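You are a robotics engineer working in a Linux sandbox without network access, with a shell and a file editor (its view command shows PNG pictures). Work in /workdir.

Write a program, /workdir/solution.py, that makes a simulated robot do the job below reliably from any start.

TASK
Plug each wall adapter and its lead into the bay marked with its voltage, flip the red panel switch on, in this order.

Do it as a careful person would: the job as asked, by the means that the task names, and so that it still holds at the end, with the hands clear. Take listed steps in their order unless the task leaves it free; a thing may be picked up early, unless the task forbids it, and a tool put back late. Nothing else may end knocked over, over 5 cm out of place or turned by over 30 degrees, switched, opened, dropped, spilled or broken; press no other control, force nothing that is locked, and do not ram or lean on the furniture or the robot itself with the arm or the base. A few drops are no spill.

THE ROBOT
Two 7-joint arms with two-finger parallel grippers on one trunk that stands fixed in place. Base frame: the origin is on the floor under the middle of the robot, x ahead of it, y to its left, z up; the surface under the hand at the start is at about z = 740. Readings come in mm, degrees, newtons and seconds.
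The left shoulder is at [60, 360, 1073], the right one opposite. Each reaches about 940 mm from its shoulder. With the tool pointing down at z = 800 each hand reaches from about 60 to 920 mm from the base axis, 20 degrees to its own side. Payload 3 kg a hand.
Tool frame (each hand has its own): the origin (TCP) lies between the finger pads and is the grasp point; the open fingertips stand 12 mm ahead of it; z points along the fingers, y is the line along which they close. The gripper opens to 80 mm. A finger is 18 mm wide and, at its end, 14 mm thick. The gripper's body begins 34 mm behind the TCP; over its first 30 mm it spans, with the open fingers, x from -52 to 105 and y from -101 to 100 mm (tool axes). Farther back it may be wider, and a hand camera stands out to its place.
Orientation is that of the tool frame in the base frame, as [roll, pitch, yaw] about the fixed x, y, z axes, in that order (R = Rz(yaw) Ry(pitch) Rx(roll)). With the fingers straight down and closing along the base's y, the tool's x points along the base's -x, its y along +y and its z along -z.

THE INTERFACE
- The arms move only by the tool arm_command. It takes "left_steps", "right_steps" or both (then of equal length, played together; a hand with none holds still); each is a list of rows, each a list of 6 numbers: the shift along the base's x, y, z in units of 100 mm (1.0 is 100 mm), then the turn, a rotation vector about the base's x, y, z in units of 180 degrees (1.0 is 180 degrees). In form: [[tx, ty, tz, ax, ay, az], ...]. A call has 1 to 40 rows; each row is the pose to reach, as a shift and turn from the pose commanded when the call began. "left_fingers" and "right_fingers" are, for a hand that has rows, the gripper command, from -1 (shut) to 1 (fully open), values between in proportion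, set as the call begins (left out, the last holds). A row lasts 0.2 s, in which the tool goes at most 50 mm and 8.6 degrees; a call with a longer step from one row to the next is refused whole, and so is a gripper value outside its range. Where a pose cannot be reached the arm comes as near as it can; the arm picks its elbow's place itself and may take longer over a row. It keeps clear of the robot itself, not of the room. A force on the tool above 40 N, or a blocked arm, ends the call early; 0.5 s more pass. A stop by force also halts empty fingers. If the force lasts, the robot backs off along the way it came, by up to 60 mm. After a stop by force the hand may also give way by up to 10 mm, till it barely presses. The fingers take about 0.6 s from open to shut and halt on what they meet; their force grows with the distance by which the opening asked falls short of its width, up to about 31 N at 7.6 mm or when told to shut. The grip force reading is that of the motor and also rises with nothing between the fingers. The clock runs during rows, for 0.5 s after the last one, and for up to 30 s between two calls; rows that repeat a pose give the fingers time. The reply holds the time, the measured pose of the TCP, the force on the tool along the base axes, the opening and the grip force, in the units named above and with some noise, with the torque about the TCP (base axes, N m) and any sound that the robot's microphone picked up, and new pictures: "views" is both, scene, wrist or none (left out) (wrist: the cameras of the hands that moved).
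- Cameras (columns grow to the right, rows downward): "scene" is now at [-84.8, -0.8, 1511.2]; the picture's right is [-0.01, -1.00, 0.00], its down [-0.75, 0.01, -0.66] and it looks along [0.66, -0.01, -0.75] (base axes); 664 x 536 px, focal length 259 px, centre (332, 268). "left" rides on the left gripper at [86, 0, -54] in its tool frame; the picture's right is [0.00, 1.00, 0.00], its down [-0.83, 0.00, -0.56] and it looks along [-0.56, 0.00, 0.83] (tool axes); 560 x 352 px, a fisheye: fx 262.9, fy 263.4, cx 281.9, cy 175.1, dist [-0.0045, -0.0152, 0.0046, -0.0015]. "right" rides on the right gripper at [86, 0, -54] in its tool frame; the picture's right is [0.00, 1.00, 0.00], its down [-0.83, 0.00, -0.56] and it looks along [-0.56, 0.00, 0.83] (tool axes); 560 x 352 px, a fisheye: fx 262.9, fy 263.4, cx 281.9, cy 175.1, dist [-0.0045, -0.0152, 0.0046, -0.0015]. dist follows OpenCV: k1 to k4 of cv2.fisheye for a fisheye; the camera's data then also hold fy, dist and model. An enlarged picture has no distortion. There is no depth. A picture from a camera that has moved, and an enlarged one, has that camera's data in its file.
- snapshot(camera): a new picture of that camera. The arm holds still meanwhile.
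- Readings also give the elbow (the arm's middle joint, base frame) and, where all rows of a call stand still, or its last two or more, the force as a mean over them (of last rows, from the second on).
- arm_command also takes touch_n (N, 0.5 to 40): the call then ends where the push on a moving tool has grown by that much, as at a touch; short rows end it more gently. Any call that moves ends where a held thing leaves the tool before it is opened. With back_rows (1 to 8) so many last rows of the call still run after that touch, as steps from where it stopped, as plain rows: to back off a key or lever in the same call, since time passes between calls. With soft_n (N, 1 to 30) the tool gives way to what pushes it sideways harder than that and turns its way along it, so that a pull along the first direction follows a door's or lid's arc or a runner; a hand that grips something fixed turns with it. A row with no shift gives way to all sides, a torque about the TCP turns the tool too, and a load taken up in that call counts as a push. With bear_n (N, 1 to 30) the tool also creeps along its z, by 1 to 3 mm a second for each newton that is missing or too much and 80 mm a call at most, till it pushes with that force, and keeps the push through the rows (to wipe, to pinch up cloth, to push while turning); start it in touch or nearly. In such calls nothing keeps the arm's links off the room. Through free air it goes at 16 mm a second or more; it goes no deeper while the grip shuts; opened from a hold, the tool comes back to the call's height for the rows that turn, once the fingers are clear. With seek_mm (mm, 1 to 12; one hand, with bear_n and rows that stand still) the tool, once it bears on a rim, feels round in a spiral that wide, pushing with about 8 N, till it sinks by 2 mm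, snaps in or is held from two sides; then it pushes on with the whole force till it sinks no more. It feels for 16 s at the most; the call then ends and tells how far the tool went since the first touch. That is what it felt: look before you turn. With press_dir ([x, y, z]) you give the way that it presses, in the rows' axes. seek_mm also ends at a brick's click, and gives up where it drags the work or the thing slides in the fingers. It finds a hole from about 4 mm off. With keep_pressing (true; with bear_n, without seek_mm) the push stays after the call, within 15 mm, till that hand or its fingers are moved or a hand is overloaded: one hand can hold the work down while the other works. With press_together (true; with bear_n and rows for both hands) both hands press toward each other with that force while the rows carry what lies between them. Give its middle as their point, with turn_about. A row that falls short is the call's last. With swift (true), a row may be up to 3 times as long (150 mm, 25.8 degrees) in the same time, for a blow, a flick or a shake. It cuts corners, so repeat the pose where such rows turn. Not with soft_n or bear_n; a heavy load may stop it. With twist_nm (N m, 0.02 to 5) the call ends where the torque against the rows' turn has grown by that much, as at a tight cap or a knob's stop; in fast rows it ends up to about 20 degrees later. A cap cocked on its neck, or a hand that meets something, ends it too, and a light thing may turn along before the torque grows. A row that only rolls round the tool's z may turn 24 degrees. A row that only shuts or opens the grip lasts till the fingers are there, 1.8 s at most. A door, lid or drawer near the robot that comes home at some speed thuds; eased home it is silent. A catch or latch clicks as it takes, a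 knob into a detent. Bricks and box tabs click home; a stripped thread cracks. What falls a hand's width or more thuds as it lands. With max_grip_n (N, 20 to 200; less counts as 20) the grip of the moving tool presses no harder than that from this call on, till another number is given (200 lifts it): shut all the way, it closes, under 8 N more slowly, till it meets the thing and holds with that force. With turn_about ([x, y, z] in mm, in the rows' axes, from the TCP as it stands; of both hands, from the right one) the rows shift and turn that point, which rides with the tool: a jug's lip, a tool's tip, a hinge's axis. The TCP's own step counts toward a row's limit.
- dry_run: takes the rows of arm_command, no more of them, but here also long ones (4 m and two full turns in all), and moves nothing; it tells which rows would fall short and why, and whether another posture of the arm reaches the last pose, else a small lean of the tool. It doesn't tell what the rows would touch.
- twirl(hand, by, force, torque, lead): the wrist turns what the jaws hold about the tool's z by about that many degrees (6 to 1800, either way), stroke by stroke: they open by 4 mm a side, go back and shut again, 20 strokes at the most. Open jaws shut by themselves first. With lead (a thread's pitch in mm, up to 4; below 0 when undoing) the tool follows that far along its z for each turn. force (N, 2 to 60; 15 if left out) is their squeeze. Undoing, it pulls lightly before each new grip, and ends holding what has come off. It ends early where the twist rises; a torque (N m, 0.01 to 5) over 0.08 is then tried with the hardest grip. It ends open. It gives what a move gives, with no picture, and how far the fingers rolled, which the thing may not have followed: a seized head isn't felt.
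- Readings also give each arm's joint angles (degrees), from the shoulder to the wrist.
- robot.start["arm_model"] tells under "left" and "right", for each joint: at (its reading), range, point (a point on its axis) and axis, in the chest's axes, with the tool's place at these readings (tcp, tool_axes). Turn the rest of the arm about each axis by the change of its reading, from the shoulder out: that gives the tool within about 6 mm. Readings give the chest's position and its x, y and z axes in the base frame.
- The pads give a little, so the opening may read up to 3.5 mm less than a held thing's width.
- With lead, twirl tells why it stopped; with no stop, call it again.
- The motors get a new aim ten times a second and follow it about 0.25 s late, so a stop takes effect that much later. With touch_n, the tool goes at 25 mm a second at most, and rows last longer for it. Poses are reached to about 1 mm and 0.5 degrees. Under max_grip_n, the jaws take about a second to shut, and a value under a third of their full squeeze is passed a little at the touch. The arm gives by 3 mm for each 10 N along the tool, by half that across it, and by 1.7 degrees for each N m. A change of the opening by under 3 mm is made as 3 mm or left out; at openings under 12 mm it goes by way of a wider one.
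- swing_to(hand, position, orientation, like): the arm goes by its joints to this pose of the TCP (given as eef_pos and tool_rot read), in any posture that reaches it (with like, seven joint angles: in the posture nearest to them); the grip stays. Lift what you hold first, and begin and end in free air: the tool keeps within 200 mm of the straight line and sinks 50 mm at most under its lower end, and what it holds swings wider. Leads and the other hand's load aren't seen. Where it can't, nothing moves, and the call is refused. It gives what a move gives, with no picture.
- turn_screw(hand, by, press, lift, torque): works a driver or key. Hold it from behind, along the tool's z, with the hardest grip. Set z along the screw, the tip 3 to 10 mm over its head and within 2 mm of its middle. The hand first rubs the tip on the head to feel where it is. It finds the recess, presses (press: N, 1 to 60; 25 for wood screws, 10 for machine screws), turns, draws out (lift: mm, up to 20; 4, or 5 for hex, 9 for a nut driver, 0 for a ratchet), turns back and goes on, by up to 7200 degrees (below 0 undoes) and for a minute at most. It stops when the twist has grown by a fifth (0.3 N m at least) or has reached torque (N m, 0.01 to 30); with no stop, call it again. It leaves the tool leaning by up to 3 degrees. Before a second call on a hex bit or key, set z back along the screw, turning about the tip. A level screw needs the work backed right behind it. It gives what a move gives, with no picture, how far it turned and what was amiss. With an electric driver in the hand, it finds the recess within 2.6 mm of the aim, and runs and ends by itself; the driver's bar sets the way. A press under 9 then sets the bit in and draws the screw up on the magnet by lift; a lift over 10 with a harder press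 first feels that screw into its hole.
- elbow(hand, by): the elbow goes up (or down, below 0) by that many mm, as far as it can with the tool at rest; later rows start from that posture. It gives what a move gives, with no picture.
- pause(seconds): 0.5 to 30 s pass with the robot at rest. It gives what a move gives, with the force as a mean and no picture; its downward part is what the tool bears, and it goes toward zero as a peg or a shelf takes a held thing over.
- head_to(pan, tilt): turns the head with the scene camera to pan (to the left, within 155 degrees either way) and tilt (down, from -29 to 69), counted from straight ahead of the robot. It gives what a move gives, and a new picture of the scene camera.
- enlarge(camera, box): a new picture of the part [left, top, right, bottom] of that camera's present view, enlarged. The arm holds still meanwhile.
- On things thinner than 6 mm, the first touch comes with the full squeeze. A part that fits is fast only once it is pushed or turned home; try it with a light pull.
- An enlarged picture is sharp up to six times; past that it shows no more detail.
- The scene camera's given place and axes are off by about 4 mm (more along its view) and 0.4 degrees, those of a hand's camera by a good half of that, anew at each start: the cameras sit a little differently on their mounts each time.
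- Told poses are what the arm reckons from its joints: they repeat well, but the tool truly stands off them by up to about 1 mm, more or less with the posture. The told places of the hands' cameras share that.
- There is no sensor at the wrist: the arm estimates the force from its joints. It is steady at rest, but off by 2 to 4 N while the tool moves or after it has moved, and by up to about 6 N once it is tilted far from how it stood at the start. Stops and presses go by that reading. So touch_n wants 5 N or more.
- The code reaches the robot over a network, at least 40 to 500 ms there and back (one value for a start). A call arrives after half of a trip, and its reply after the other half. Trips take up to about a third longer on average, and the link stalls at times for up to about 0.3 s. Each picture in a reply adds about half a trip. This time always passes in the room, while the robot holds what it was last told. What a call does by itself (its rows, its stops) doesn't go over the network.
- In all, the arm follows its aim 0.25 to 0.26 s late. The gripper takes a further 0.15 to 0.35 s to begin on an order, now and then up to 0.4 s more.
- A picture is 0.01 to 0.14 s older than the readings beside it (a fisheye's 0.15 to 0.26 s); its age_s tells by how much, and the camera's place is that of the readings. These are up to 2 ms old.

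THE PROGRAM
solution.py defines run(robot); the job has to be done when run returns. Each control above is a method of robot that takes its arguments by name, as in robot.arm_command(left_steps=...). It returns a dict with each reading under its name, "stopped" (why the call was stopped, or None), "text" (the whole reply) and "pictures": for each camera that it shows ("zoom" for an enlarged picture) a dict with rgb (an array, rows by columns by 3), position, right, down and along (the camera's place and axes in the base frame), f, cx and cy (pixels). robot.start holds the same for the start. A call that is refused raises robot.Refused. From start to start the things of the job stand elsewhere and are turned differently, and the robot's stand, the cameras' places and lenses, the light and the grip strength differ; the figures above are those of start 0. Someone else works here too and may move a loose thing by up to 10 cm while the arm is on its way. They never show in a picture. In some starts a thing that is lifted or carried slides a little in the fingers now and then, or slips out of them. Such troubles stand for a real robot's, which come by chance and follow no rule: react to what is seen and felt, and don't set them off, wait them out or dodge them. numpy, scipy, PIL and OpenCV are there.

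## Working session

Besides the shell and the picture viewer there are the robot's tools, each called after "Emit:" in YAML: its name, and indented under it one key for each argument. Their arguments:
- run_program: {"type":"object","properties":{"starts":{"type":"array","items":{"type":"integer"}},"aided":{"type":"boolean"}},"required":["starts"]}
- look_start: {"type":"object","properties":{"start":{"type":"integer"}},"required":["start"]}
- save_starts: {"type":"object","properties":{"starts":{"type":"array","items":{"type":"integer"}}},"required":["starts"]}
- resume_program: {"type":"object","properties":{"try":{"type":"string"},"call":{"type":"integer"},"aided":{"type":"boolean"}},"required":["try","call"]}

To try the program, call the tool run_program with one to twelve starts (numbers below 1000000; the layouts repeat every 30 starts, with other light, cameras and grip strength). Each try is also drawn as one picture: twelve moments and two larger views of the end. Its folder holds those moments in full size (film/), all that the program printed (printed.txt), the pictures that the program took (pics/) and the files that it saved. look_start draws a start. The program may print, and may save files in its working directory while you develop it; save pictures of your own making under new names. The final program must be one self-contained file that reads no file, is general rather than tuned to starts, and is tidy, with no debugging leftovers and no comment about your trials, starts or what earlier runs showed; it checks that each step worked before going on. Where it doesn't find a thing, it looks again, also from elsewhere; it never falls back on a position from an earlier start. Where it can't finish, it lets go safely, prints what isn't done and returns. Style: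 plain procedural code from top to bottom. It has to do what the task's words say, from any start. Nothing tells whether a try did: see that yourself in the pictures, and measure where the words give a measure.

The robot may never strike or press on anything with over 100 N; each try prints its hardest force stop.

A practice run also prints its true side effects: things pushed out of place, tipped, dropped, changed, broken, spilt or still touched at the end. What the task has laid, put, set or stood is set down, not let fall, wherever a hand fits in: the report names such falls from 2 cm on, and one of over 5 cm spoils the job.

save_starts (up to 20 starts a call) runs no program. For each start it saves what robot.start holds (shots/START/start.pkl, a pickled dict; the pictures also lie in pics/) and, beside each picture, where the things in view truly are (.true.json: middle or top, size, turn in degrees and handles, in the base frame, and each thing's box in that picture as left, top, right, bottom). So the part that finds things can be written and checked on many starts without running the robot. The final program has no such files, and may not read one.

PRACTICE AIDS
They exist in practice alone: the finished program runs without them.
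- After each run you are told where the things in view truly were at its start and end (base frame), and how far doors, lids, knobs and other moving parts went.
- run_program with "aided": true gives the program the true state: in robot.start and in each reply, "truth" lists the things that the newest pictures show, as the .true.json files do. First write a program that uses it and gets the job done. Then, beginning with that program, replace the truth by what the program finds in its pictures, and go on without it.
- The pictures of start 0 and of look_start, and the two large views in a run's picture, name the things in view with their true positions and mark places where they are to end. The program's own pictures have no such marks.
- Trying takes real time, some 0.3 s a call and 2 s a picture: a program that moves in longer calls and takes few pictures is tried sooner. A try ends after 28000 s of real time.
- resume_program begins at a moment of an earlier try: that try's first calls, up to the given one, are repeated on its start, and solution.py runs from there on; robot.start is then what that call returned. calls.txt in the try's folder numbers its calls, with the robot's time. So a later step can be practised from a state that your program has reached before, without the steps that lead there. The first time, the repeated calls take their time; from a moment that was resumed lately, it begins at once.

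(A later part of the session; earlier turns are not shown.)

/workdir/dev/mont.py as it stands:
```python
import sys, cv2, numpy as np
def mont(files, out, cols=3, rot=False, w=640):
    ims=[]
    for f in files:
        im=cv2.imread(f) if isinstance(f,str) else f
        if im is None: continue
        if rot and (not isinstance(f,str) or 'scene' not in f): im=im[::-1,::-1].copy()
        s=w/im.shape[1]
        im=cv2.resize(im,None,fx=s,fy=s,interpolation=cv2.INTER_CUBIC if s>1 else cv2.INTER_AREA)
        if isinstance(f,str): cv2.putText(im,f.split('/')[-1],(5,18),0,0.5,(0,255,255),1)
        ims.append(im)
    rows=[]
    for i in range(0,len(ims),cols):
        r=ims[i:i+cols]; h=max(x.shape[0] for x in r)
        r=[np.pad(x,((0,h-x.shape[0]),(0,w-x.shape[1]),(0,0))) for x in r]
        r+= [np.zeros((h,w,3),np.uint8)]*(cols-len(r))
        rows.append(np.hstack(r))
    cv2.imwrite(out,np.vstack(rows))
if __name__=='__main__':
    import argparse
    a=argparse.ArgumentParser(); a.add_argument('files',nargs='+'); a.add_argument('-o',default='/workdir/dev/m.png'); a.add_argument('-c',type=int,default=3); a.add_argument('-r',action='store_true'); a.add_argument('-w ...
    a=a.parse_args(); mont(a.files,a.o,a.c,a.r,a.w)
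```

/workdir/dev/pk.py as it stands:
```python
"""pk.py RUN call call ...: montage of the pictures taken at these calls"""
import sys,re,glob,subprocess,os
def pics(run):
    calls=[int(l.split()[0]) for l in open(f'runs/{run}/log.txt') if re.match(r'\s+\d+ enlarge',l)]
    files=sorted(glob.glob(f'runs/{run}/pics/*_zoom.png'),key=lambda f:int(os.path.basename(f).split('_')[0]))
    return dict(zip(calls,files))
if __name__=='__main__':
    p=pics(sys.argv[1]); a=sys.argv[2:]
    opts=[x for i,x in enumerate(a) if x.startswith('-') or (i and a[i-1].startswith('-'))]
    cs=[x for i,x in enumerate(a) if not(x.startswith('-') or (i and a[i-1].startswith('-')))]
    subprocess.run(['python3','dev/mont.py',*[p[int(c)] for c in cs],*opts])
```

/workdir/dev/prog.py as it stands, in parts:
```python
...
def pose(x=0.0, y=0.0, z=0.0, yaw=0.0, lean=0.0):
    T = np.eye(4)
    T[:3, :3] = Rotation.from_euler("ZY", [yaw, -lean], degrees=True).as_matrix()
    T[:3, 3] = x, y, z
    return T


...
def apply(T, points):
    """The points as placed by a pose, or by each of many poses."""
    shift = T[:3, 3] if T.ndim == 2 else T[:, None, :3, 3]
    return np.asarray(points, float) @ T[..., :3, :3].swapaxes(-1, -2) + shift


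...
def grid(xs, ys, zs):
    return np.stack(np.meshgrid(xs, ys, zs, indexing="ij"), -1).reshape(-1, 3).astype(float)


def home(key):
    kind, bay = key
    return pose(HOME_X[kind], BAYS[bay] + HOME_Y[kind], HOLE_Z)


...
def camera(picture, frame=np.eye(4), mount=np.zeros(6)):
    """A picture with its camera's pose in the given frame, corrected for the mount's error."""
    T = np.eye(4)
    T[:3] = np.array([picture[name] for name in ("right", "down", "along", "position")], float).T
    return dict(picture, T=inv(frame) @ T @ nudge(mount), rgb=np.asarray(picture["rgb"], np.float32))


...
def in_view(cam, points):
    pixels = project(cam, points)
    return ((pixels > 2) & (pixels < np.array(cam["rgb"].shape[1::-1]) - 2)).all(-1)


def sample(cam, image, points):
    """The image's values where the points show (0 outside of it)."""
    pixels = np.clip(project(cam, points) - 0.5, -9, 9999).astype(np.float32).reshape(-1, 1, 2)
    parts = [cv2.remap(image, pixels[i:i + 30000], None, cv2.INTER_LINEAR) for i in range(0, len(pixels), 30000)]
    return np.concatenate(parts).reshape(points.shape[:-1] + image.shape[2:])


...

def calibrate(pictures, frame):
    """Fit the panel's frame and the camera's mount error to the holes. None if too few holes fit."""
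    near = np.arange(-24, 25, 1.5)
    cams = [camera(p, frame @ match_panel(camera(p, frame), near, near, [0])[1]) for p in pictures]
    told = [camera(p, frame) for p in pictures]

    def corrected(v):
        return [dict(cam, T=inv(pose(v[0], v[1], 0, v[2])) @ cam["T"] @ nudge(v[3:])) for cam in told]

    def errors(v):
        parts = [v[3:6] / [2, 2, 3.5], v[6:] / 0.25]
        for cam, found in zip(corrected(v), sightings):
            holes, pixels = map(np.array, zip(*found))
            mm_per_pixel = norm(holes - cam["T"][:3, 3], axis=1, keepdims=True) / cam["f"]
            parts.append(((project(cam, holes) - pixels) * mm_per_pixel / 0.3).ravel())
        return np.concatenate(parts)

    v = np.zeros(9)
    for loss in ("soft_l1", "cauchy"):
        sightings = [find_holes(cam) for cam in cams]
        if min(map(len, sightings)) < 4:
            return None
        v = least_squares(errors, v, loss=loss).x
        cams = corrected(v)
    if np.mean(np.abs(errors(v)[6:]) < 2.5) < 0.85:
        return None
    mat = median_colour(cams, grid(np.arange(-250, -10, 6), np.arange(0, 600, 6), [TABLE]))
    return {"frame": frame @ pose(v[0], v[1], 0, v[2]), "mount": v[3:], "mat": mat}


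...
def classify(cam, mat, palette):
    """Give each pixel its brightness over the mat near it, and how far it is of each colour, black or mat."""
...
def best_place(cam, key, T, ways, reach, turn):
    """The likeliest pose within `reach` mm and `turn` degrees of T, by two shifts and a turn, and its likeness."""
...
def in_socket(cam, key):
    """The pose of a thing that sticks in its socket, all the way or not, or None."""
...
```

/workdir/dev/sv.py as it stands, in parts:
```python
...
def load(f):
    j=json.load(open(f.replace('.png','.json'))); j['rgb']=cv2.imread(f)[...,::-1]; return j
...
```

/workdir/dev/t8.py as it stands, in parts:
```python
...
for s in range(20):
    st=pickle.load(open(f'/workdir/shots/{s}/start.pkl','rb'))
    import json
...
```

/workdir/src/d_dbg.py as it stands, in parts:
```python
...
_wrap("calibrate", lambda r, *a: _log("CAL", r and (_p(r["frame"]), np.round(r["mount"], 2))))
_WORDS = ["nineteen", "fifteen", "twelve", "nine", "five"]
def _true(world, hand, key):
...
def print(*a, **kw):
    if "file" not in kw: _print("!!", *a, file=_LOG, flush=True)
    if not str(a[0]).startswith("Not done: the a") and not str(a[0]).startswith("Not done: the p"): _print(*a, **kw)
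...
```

View /workdir/dev/m1.png

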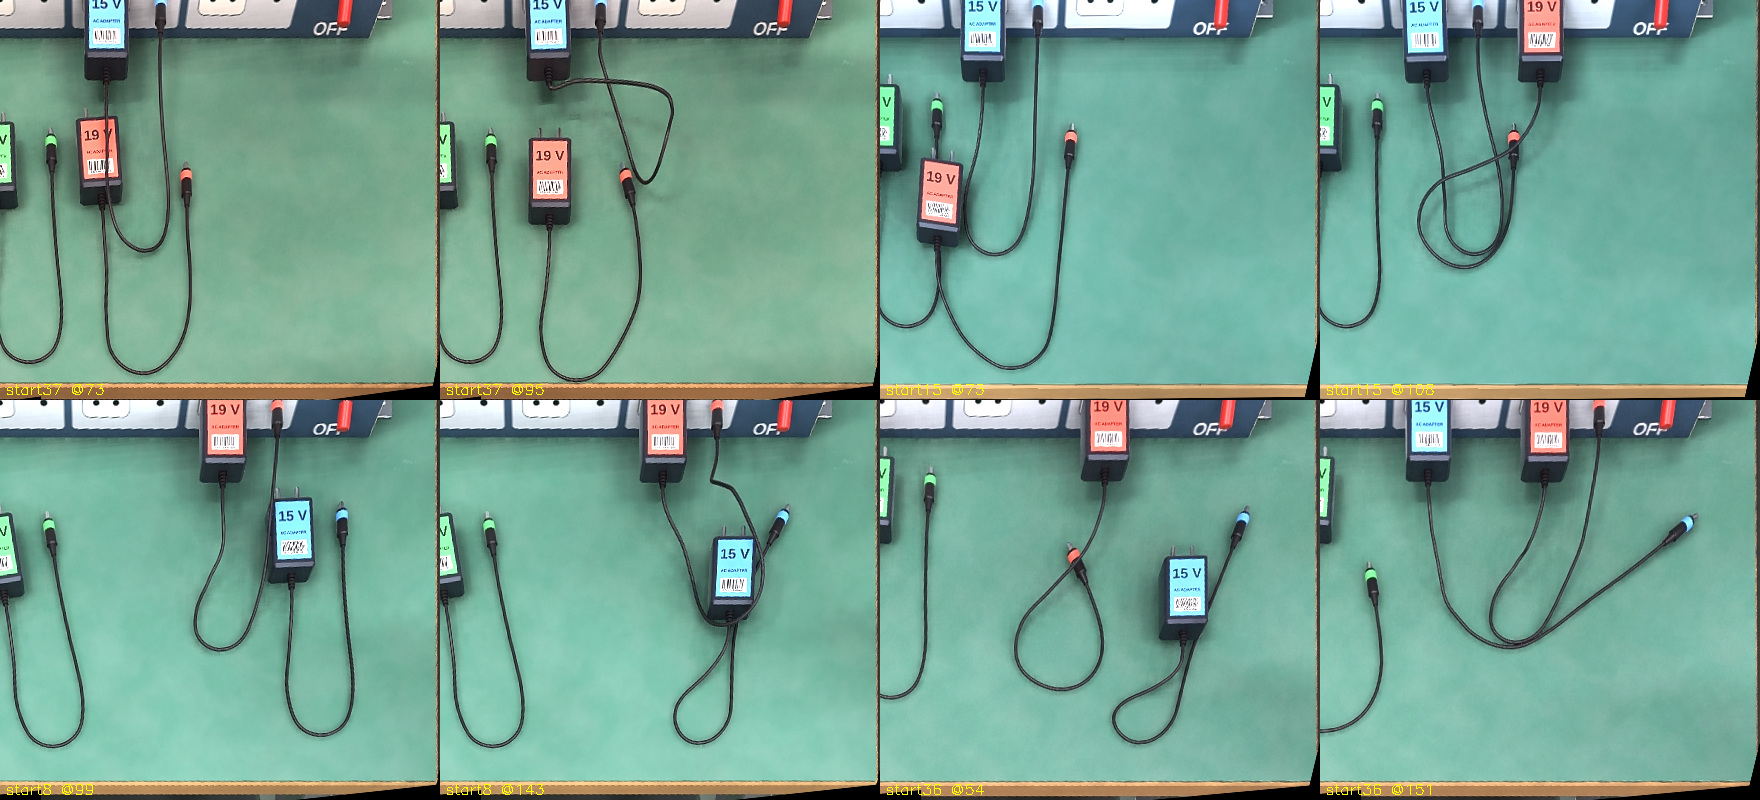

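View /workdir/dev/m.png

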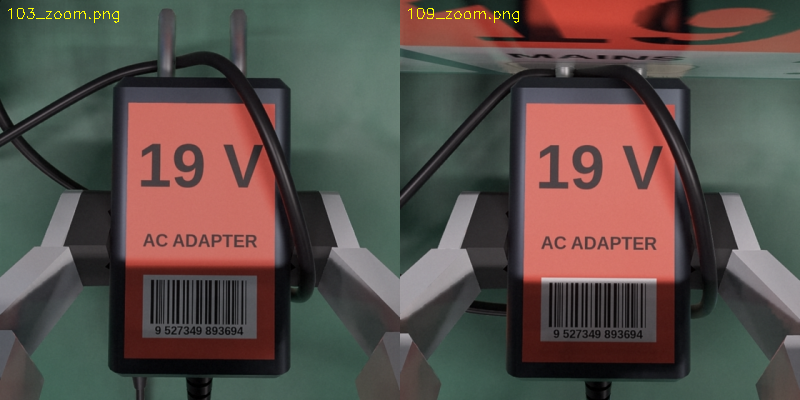

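```bash
cd /workdir && ls shots | head -30 | tr '\n' ' '; ls shots/0 shots/0/pics; cat > dev/t18.py <<'EOF'
import sys,pickle,json,cv2,numpy as np
sys.path.insert(0,'dev')
import prog as P
from mont import mont
ims=[];rows=[]
for s in range(20):
    st=pickle.load(open(f'shots/{s}/start.pkl','rb')); pic=st['pictures']['scene']
    import glob
    tr=json.load(open(glob.glob(f'shots/{s}/pics/*scene.true.json')[0])); th=tr['things'] if isinstance(tr,dict) else tr
    sw=[t for t in th if 'switch' in t['name']][0]['centre']; F=P.pose(sw[0]+20,sw[1])
    d={t['name']:t for t in th}
    rows.append('%2d x%d '%(s,F[0,3])+' '.join('%s(%4d %3d %3d|%4d %3d)'%(n[:4],*(np.array(d[n+' volt wall adapter']['centre'][:2])-F[:2,3]),d[n+' volt wall adapter']['yaw']+90,*(np.array(d[n+' volt barrel plug']['centre'][:2])-F[:2,3])) for n in ('fifteen','nineteen','twelve','five','nine') if n+' volt wall adapter' in d and n+' volt barrel plug' in d))
    if s in (0,3,5,7,9,11,14,18):
        cam=P.camera(pic,F)
        X,Y=np.meshgrid(np.arange(150,-400,-1.6),np.arange(1050,-400,-1.6),indexing='ij')
        im=P.sample(cam,cam['rgb'],np.stack([X,Y,0*X+740],-1)).astype(np.uint8)[...,::-1].copy()
        for y in range(-300,1001,100): cv2.putText(im,str(y),(int((1050-y)/1.6)-10,im.shape[0]-4),0,0.35,(0,255,255),1); cv2.line(im,(int((1050-y)/1.6),im.shape[0]-25),(int((1050-y)/1.6),im.shape[0]-15),(0,255,255))
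        ims.append(im)
print('\n'.join(rows))
mont(ims,'dev/m.png',2,w=ims[0].shape[1])
EOF
python3 dev/t18.py
```

```text
0 1 10 11 12 13 14 15 16 17 18 19 2 3 4 5 6 7 8 9 shots/0:
pics
start.pkl

shots/0/pics:
000_left.json
000_left.png
000_left.true.json
000_right.json
000_right.png
000_right.true.json
000_scene.json
000_scene.png
000_scene.true.json
 0 x694 fift( -93  44 -10| -85 -14) nine( -86 207 -23| -91 149) twel(-156 325  11|-128 273) five(-141 445 -14|-138 386) nine(-131 599   0|-113 543)
 1 x694 fift( -81  59 -23| -97   3) nine(-115 179  14| -85 129) twel( -80 332   3| -59 277) five(-160 437  -1|-143 381) nine(-131 597  29| -89 557)
 2 x594 fift( -87  95 -16| -85  36) nine( -71 210   6| -48 156) twel( -84 329   5| -62 275) five(-102 436   1| -84 380) nine(-115 605 -21|-118 546)
 3 x644 fift(-104  46  13| -75  -5) nine(-100 207  23| -62 163) twel( -90 333  -5| -76 276) five(-100 448 -10| -93 390) nine(-103 594  19| -68 547)
 4 x644 fift(-110  36 -29|-121 -22) nine(-105 235  -9| -96 177) twel(-117 347  -4|-103 290) five(-187 451   0|-169 395) nine(-117 604 -11|-110 545)
 5 x694 fift(-124  77  -7|-113  19) nine( -80 223  20| -44 176) twel( -87 342   2| -67 286) five(-210 437  26|-169 395) nine(-115 536 -14|-111 477)
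 6 x644 fift( -91  26 -20| -93 -32) nine(-159 187  11|-131 136) twel( -69 338  -4| -55 281) five(-152 440   2|-133 385) nine(-117 581 -33|-132 524)
 7 x694 fift( -88  76 -27| -98  18) nine(-130 232   4|-109 177) twel(-135 335   2|-116 279) five( -79 458  -5| -66 401) nine( -75 568  -1| -59 512)
 8 x594 fift(-110  42   2| -90 -13) nine(-106 223  13| -77 172) twel(-127 333   9|-100 280) five(-136 439  15|-104 390) nine(-111 597 -26|-120 539)
 9 x694 fift(-155 101  36|-107  67) nine( -98 231  -3| -84 174) twel(-168 338  -5|-155 280) five(-115 439  24| -76 395) nine( -93 615 -15| -91 556)
10 x694 fift(-102  69   1| -83  13) nine(-115 190  38| -66 156) twel(-125 340  12| -97 289) five( -80 458   7| -55 404) nine(-166 575  -6|-154 517)
11 x594 fift(-132  47  31| -88   8) nine(-147 230  -2|-131 173) twel(-155 338  -4|-141 281) five(-156 458  -7|-145 401) nine( -75 575 -27| -84 517)
12 x694 fift(-153 116 -12|-147  57) nine( -99 230  -4| -85 173) twel( -91 339  -4| -77 282) five(-115 444  -3|-101 387) nine(-242 541  11|-214 490)
13 x694 fift(-128 120  -6|-117  62) nine(-158 229   6|-134 175) twel(-154 336   8|-129 283) five(-140 445  11|-112 394) nine(-128 588  -9|-119 530)
14 x744 fift( -97  92  -4| -83  35) nine(-100 205   5| -77 151) twel(-132 330  -4|-119 273) five(-102 451   6| -78 397) nine(-107 603  28| -65 561)
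15 x644 fift(-102  55 -24|-109  -4) nine(-123 197  -5|-111 140) twel( -96 330  -1| -80 274) five(-143 442  -8|-134 384) nine(-103 567  15| -72 518)
16 x594 fift(-118  66  30| -75  27) nine( -86 209  22| -49 164) twel(-104 328   2| -85 273) five(-150 445  -8|-140 387) nine(-114 552  15| -82 502)
17 x694 fift(-131  83 -34|-150  26) nine(-132 212  20| -95 166) twel(-135 333   4|-113 279) five(-125 441  -5|-113 384) nine(-216 555   5|-194 501)
18 x694 fift( -88  49  -1| -70  -7) nine(-124 161 -16|-123 103) twel(-130 334   3|-109 279) five(-127 439  18| -92 391) nine(-103 616  16| -70 567)
19 x744 fift( -70  40  11| -41 -12) nine( -74 185 -11| -68 127) twel(-117 331   3| -97 276) five(-133 440  14|-103 390) nine( -79 584 -16| -77 526)
```

View /workdir/dev/m.png

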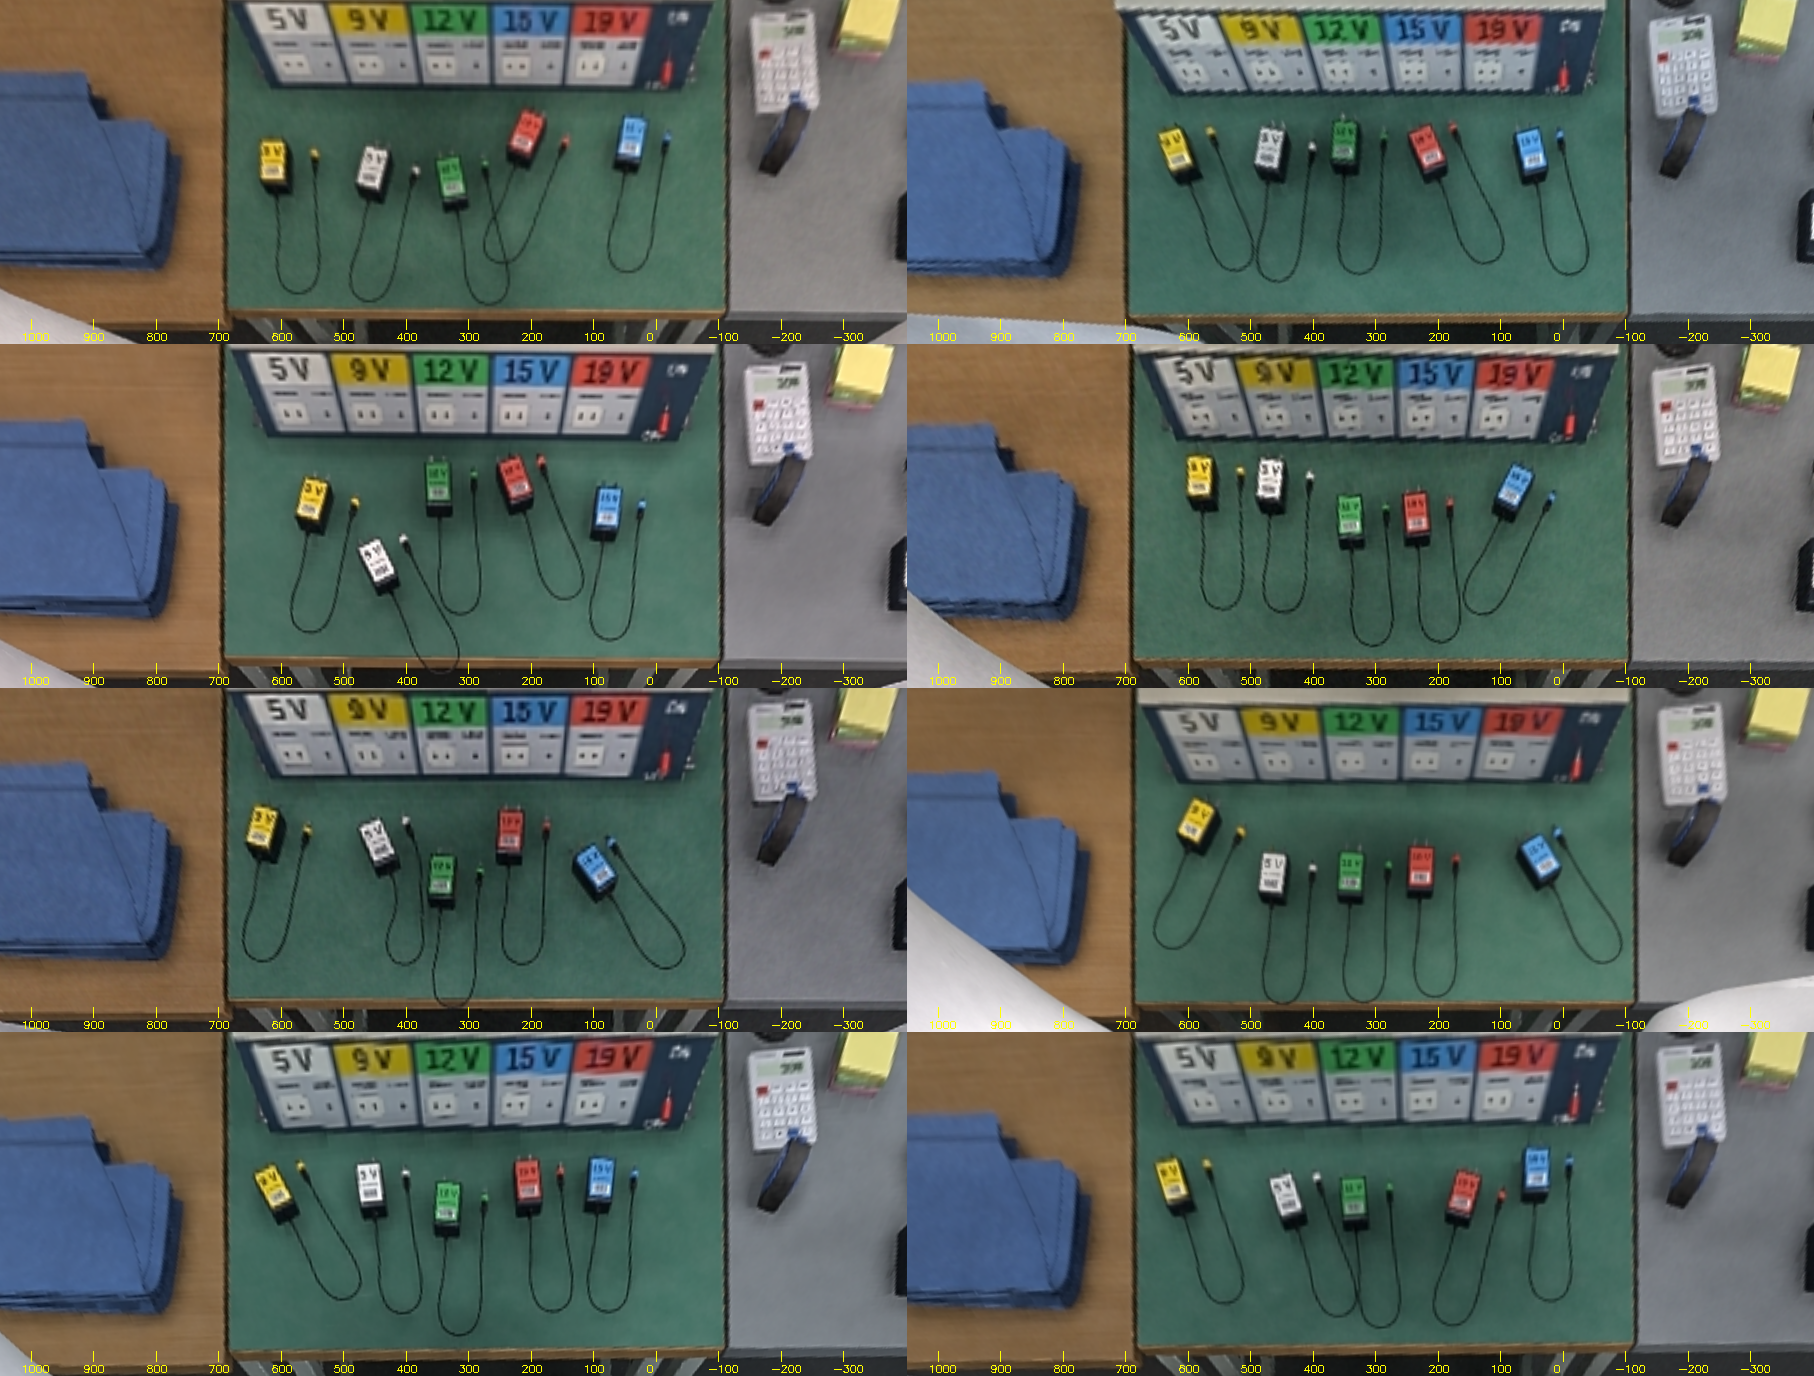

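```bash
cd /workdir && cat dev/kin.py | head -60; python3 dev/lg.py 010_start41 291 300 -q | cut -c1-200; python3 dev/lg.py 010_start36 | grep -B3 -A2 "passed its" | cut -c1-200; grep -c REFUSED runs/010_*/log.txt; cat dev/t12.py
```

```text
import pickle,sys,numpy as np
sys.path.insert(0,'dev')
from prog import *
S=pickle.load(open('shots/0/start.pkl','rb'));AM=S['arm_model'];CH=np.array([0,0,1073.])
def fk(hand,q):
    m=AM[hand];T=np.eye(4);pts=[]
    for a,p,q0,qi in zip(m['axis'],m['point'],m['at'],q):
        pts.append(apply(T,p)+CH)
        R=np.eye(4);R[:3,:3]=Rotation.from_rotvec(np.array(a)/norm(a)*(qi-q0),degrees=True).as_matrix();R[:3,3]=p-R[:3,:3]@p
        T=T@R
    E=np.eye(4);E[:3,:3]=np.array(m['tool_axes']).T;E[:3,3]=m['tcp']
    T=T@E;T[:3,3]+=CH
    return T@TOOL_TO_HAND,np.array(pts)
def ik(hand,T,like,w=np.ones(7)):
    lo,hi=np.array(AM[hand]['range']).T
    def e(q):
        F=fk(hand,q)[0]
        return np.r_[F[:3,3]-T[:3,3],Rotation.from_matrix(F[:3,:3]@T[:3,:3].T).as_rotvec(degrees=True)*3,0.02*w*(q-like)]
    r=least_squares(e,np.clip(like,lo+1,hi-1),bounds=(lo,hi))
    return r.x,norm(r.fun[:6])
def smin(hand,q):
    F0=fk(hand,q)[0];J=[]
    for i in range(7):
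        d=np.zeros(7);d[i]=0.1;F=fk(hand,q+d)[0]
        J.append(np.r_[(F[:3,3]-F0[:3,3])/300,Rotation.from_matrix(F[:3,:3]@F0[:3,:3].T).as_rotvec()]/np.radians(.1))
    return np.linalg.svd(np.array(J))[1][-1]
def manifold(hand,T,q,n=60,sign=1,step=12):
    out=[]
    def e(q):
        F=fk(hand,q)[0]
        return np.r_[(F[:3,3]-T[:3,3])/5,Rotation.from_matrix(F[:3,:3]@T[:3,:3].T).as_rotvec(degrees=True)]
    last=None
    for i in range(n):
        for _ in range(3):
            r=e(q);J=np.array([(e(q+d*.01)-r)/.01 for d in np.eye(7)]).T
            q=q-np.linalg.pinv(J)@r
        out.append(q)
        v=np.linalg.svd(J)[2][-1]
        if last is None: v*=-np.sign(v[0])*sign
        elif v@last<0: v=-v
        last=v;q=q+step*v
    return out
291 t480 swi l (-261.9 506.6 934.9 y0.2 l25.1 r-0.2) F [2.2 1.2 -1.3] w 17.5 q [-28 -29 50 157 -143 -21 -8]
292 t482 arm l (-262.9 507.8 895.2 y0.2 l24.9 r-0.1) F [1.0 2.3 0.0] w 80.1 q [-32 -21 56 159 -142 -12 -9] {f} off [-0.8 0.5 0.2] 0.2
293 enlarge
294 t484 arm l (-202.9 506.9 895.8 y-14.9 l4.7 r0.6) F [-1.3 2.2 -0.7] w 14.3 q [-116 -13 134 134 -163 -32 -8] {f} off [-11.3 0.6 108.9] 5.4
!! lead for bay 4: the left hand ended 109 mm and 5 degrees off: None
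295 t485 arm l (-203.2 506.9 895.5 y-14.9 l4.6 r0.6) F [-1.3 2.2 -0.9] w 14.3 q [-115 -13 134 134 -163 -32 -8] {f}
296 t486 arm l (-204.2 506.8 908.6 y-14.9 l6.2 r0.4) F [0.1 1.8 -1.1] w 14.3 q [-108 -11 127 135 -164 -32 -7] off [ -1. -0.1 -26.4] 1.6
!! Stopped: the left hand ended 26 mm and 2 degrees off: None

304 t503 arm r (-24.9 0.7 825.6 y0.1 l29.7 r-0.0) F [-0.1 0.6 2.1] w 25.6 {f} off [-0.5 0.7 0. ] 0.3
305 t506 arm r (-24.6 0.4 791.0 y-0.0 l29.7 r0.1) F [-1.5 1.7 -0.5] w 25.6 {touch_n: 9} off [-0.2 0.4 0.4] 0.3
306 t507 arm r (-24.5 1.3 791.0 y-0.0 l29.7 r0.2) F [-1.2 4.1 -0.3] w 11.6 {f}
307 t509 arm r (-27.2 1.2 805.4 y-0.3 l28.6 r0.3) F [-1.2 0.4 3.4] w 11.8 {touch_n: 25} [stopped in row 9 (right hand): the force on the tool passed its limit at 40 N ] off [-2.4 1.2 -7.1] 1.4
308 t510 arm r (-27.2 1.3 805.3 y-0.2 l28.3 r0.2) F [-1.9 0.5 1.9] w 25.7 {f} [heard: click]
309 t512 arm r (-27.5 1.4 934.6 y-0.2 l28.2 r0.2) F [-2.2 1.5 -0.2] w 25.7 off [-0.3 0.1 -0.4] 0.1
runs/010_start13/log.txt:0
runs/010_start15/log.txt:1
runs/010_start16/log.txt:5
runs/010_start2/log.txt:2
runs/010_start36/log.txt:0
runs/010_start37/log.txt:0
runs/010_start39/log.txt:0
runs/010_start4/log.txt:1
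runs/010_start40/log.txt:0
runs/010_start41/log.txt:1
runs/010_start42/log.txt:1
runs/010_start8/log.txt:7
import json,time
from prog import *
names=['nineteen','fifteen','twelve','nine','five']; N=['19','15','12','9','5']
KN={'adapter':'wall adapter','plug':'barrel plug'}
import prog
prog.black_share=lambda w,p:0
for s in range(20):
    th={t['name']:t for t in json.load(open(f'/workdir/shots/{s}/pics/000_scene.true.json'))['things']}
    px,py,_=th['red panel switch']['pivot']
    w={'things':{},'plugged':set(),'failures':{},'bay':None,'survey':None}
    for k in KEYS:
        t=th[names[k[1]]+' volt '+KN[k[0]]]
        w['things'][k]=pose(t['centre'][0]-px,t['centre'][1]-py,LYING_Z[k[0]],t['yaw']+90)
    out=[];t0=time.time()
    for i in range(30):
        j=next_job(w)
        if j is None: break
        k,pi=j
        if pi: w['things'][k]=home(k); w['plugged'].add(k)
        elif k[0]=='lead': T=w['things']['plug',k[1]]; w['things']['plug',k[1]]=pose(min(-150,T[0,3]-40),T[1,3],T[2,3])
        else: w['things'][k]=free_spot(w,k,easiest_grip(k,w['things'])[0])
        out.append((k[0][0].upper() if pi else k[0][0])+N[k[1]]+('' if pi or k[0]=='lead' else '(%d,%d)'%tuple(w['things'][k][:2,3])))
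    print(s,len(w['plugged']),len(out),' '.join(out),round(time.time()-t0,1))
```

```bash
cd /workdir && cat > dev/t19.py <<'EOF'
"""in_socket on all surveys of given runs, against the known state"""
import sys,pickle,json,cv2,numpy as np,collections
sys.path.insert(0,'dev')
from pk import pics
from sv import load
from mont import mont
import prog as P
res=collections.defaultdict(list);ims=[]
for run in sys.argv[1:]:
    st=pickle.load(open(f'runs/{run}/states.pkl','rb')); cal=st['cal']['scene']; p=pics(run)
    S=[(n,w) for n,w in st['states'] if n in p and n-1 in p][::3]
    for n,w in S:
        cams=[P.classify(P.camera(load(p[c]),cal['frame'],cal['mount']),cal['mat'],w['palette']) for c in (n-1,n)]
        for key in P.KEYS:
            cam=max(cams, key=lambda cam: P.in_view(cam, P.apply(P.home(key), P.grid([-50, 20], [-30, 30], [0]))).sum())
            sc,T=P.best_place(cam,key,P.home(key)@P.pose(-3),[0,1,5],6,6)
            F=P.in_socket(cam,key)
            res[key,key in w['plugged']].append((sc,T[0,3],np.nan if F is None else F[0,3]))
            if key==('plug',4) and sc>0.2 and len(ims)<12 and n==S[-1][0]:
                X,Y=np.meshgrid(np.arange(20,-50,-.25),np.arange(25,-25,-.25),indexing='ij')
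                ims.append(P.sample(cam,cam['rgb'],np.stack([X,Y+P.home(key)[1,3],0*X+783],-1)).astype(np.uint8)[...,::-1].copy())
for k,v in sorted(res.items()):
    v=np.array(v); print(k,len(v),'score',np.round(np.percentile(v[:,0],[0,10,50,100]),2),'x0',np.round(np.percentile(v[:,1],[0,50,100]),1),'x',np.round(np.nanpercentile(v[:,2],[0,50,100]),1) if k[1] else '', 'none',np.isnan(v[:,2]).sum())
mont(ims,'dev/m.png',8,w=200)
EOF
time python3 dev/t19.py 010_start{4,16,15,36,40,41,39,13,42}
```

```text
(('adapter', 0), False) 29 score [0.   0.   0.   0.38] x0 [-33.5 -33.5 -31.5] x  none 29
(('adapter', 0), True) 15 score [1. 1. 1. 1.] x0 [-31.5 -30.5 -30.5] x [-31.5 -30.1 -29.2] none 0
(('adapter', 1), False) 23 score [0.   0.01 0.02 0.02] x0 [-38. -35. -33.] x  none 23
(('adapter', 1), True) 21 score [0.96 0.96 1.   1.  ] x0 [-31.  -30.5 -29.5] x [-30.8 -30.1 -29.5] none 0
(('adapter', 2), False) 15 score [0.02 0.02 0.03 0.07] x0 [-40. -40. -38.] x  none 15
(('adapter', 2), True) 29 score [0.96 0.97 0.98 1.  ] x0 [-31. -30. -29.] x [-30.9 -29.7 -29.2] none 0
(('adapter', 3), False) 31 score [0. 0. 0. 0.] x0 [-33.5 -33.5 -33.5] x  none 31
(('adapter', 3), True) 13 score [1. 1. 1. 1.] x0 [-30.5 -30.5 -29. ] x [-30.1 -29.6 -29.3] none 0
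(('adapter', 4), False) 27 score [0.18 0.19 0.21 0.25] x0 [-38.5 -25.5 -25.3] x  none 27
(('adapter', 4), True) 17 score [0.96 0.96 0.97 0.97] x0 [-30.5 -30.5 -29. ] x [-30.4 -29.6 -29.4] none 0
(('plug', 0), False) 31 score [0. 0. 0. 0.] x0 [-16. -16. -16.] x  none 31
(('plug', 0), True) 13 score [0.8  0.8  0.98 0.98] x0 [-11. -10.  -9.] x [-10.5 -10.1 -10. ] none 0
(('plug', 1), False) 24 score [0. 0. 0. 0.] x0 [-17.5 -16.  -16. ] x  none 24
(('plug', 1), True) 20 score [0.92 0.92 0.94 0.97] x0 [-11.5 -10.   -9.5] x [-12.6 -10.5  -9.9] none 0
(('plug', 2), False) 17 score [0.   0.   0.   0.01] x0 [-19.  -16.5 -15. ] x  none 17
(('plug', 2), True) 27 score [0.82 0.83 0.88 0.91] x0 [-11.5 -10.   -9.5] x [-11.6 -10.5 -10. ] none 0
(('plug', 3), False) 35 score [0. 0. 0. 0.] x0 [-16. -16. -16.] x  none 35
(('plug', 3), True) 9 score [0.92 0.92 0.93 0.95] x0 [-11.5 -10.   -9.5] x [-11.7 -10.   -9.8] none 0
(('plug', 4), False) 28 score [0.06 0.06 0.08 0.14] x0 [-22.  -19.1 -17.2] x  none 28
(('plug', 4), True) 16 score [0.62 0.64 0.65 0.68] x0 [-12.  -11.5 -10. ] x [-13.  -11.4 -10.9] none 0
real	0m36.609s
user	0m35.043s
sys	0m1.459s
```

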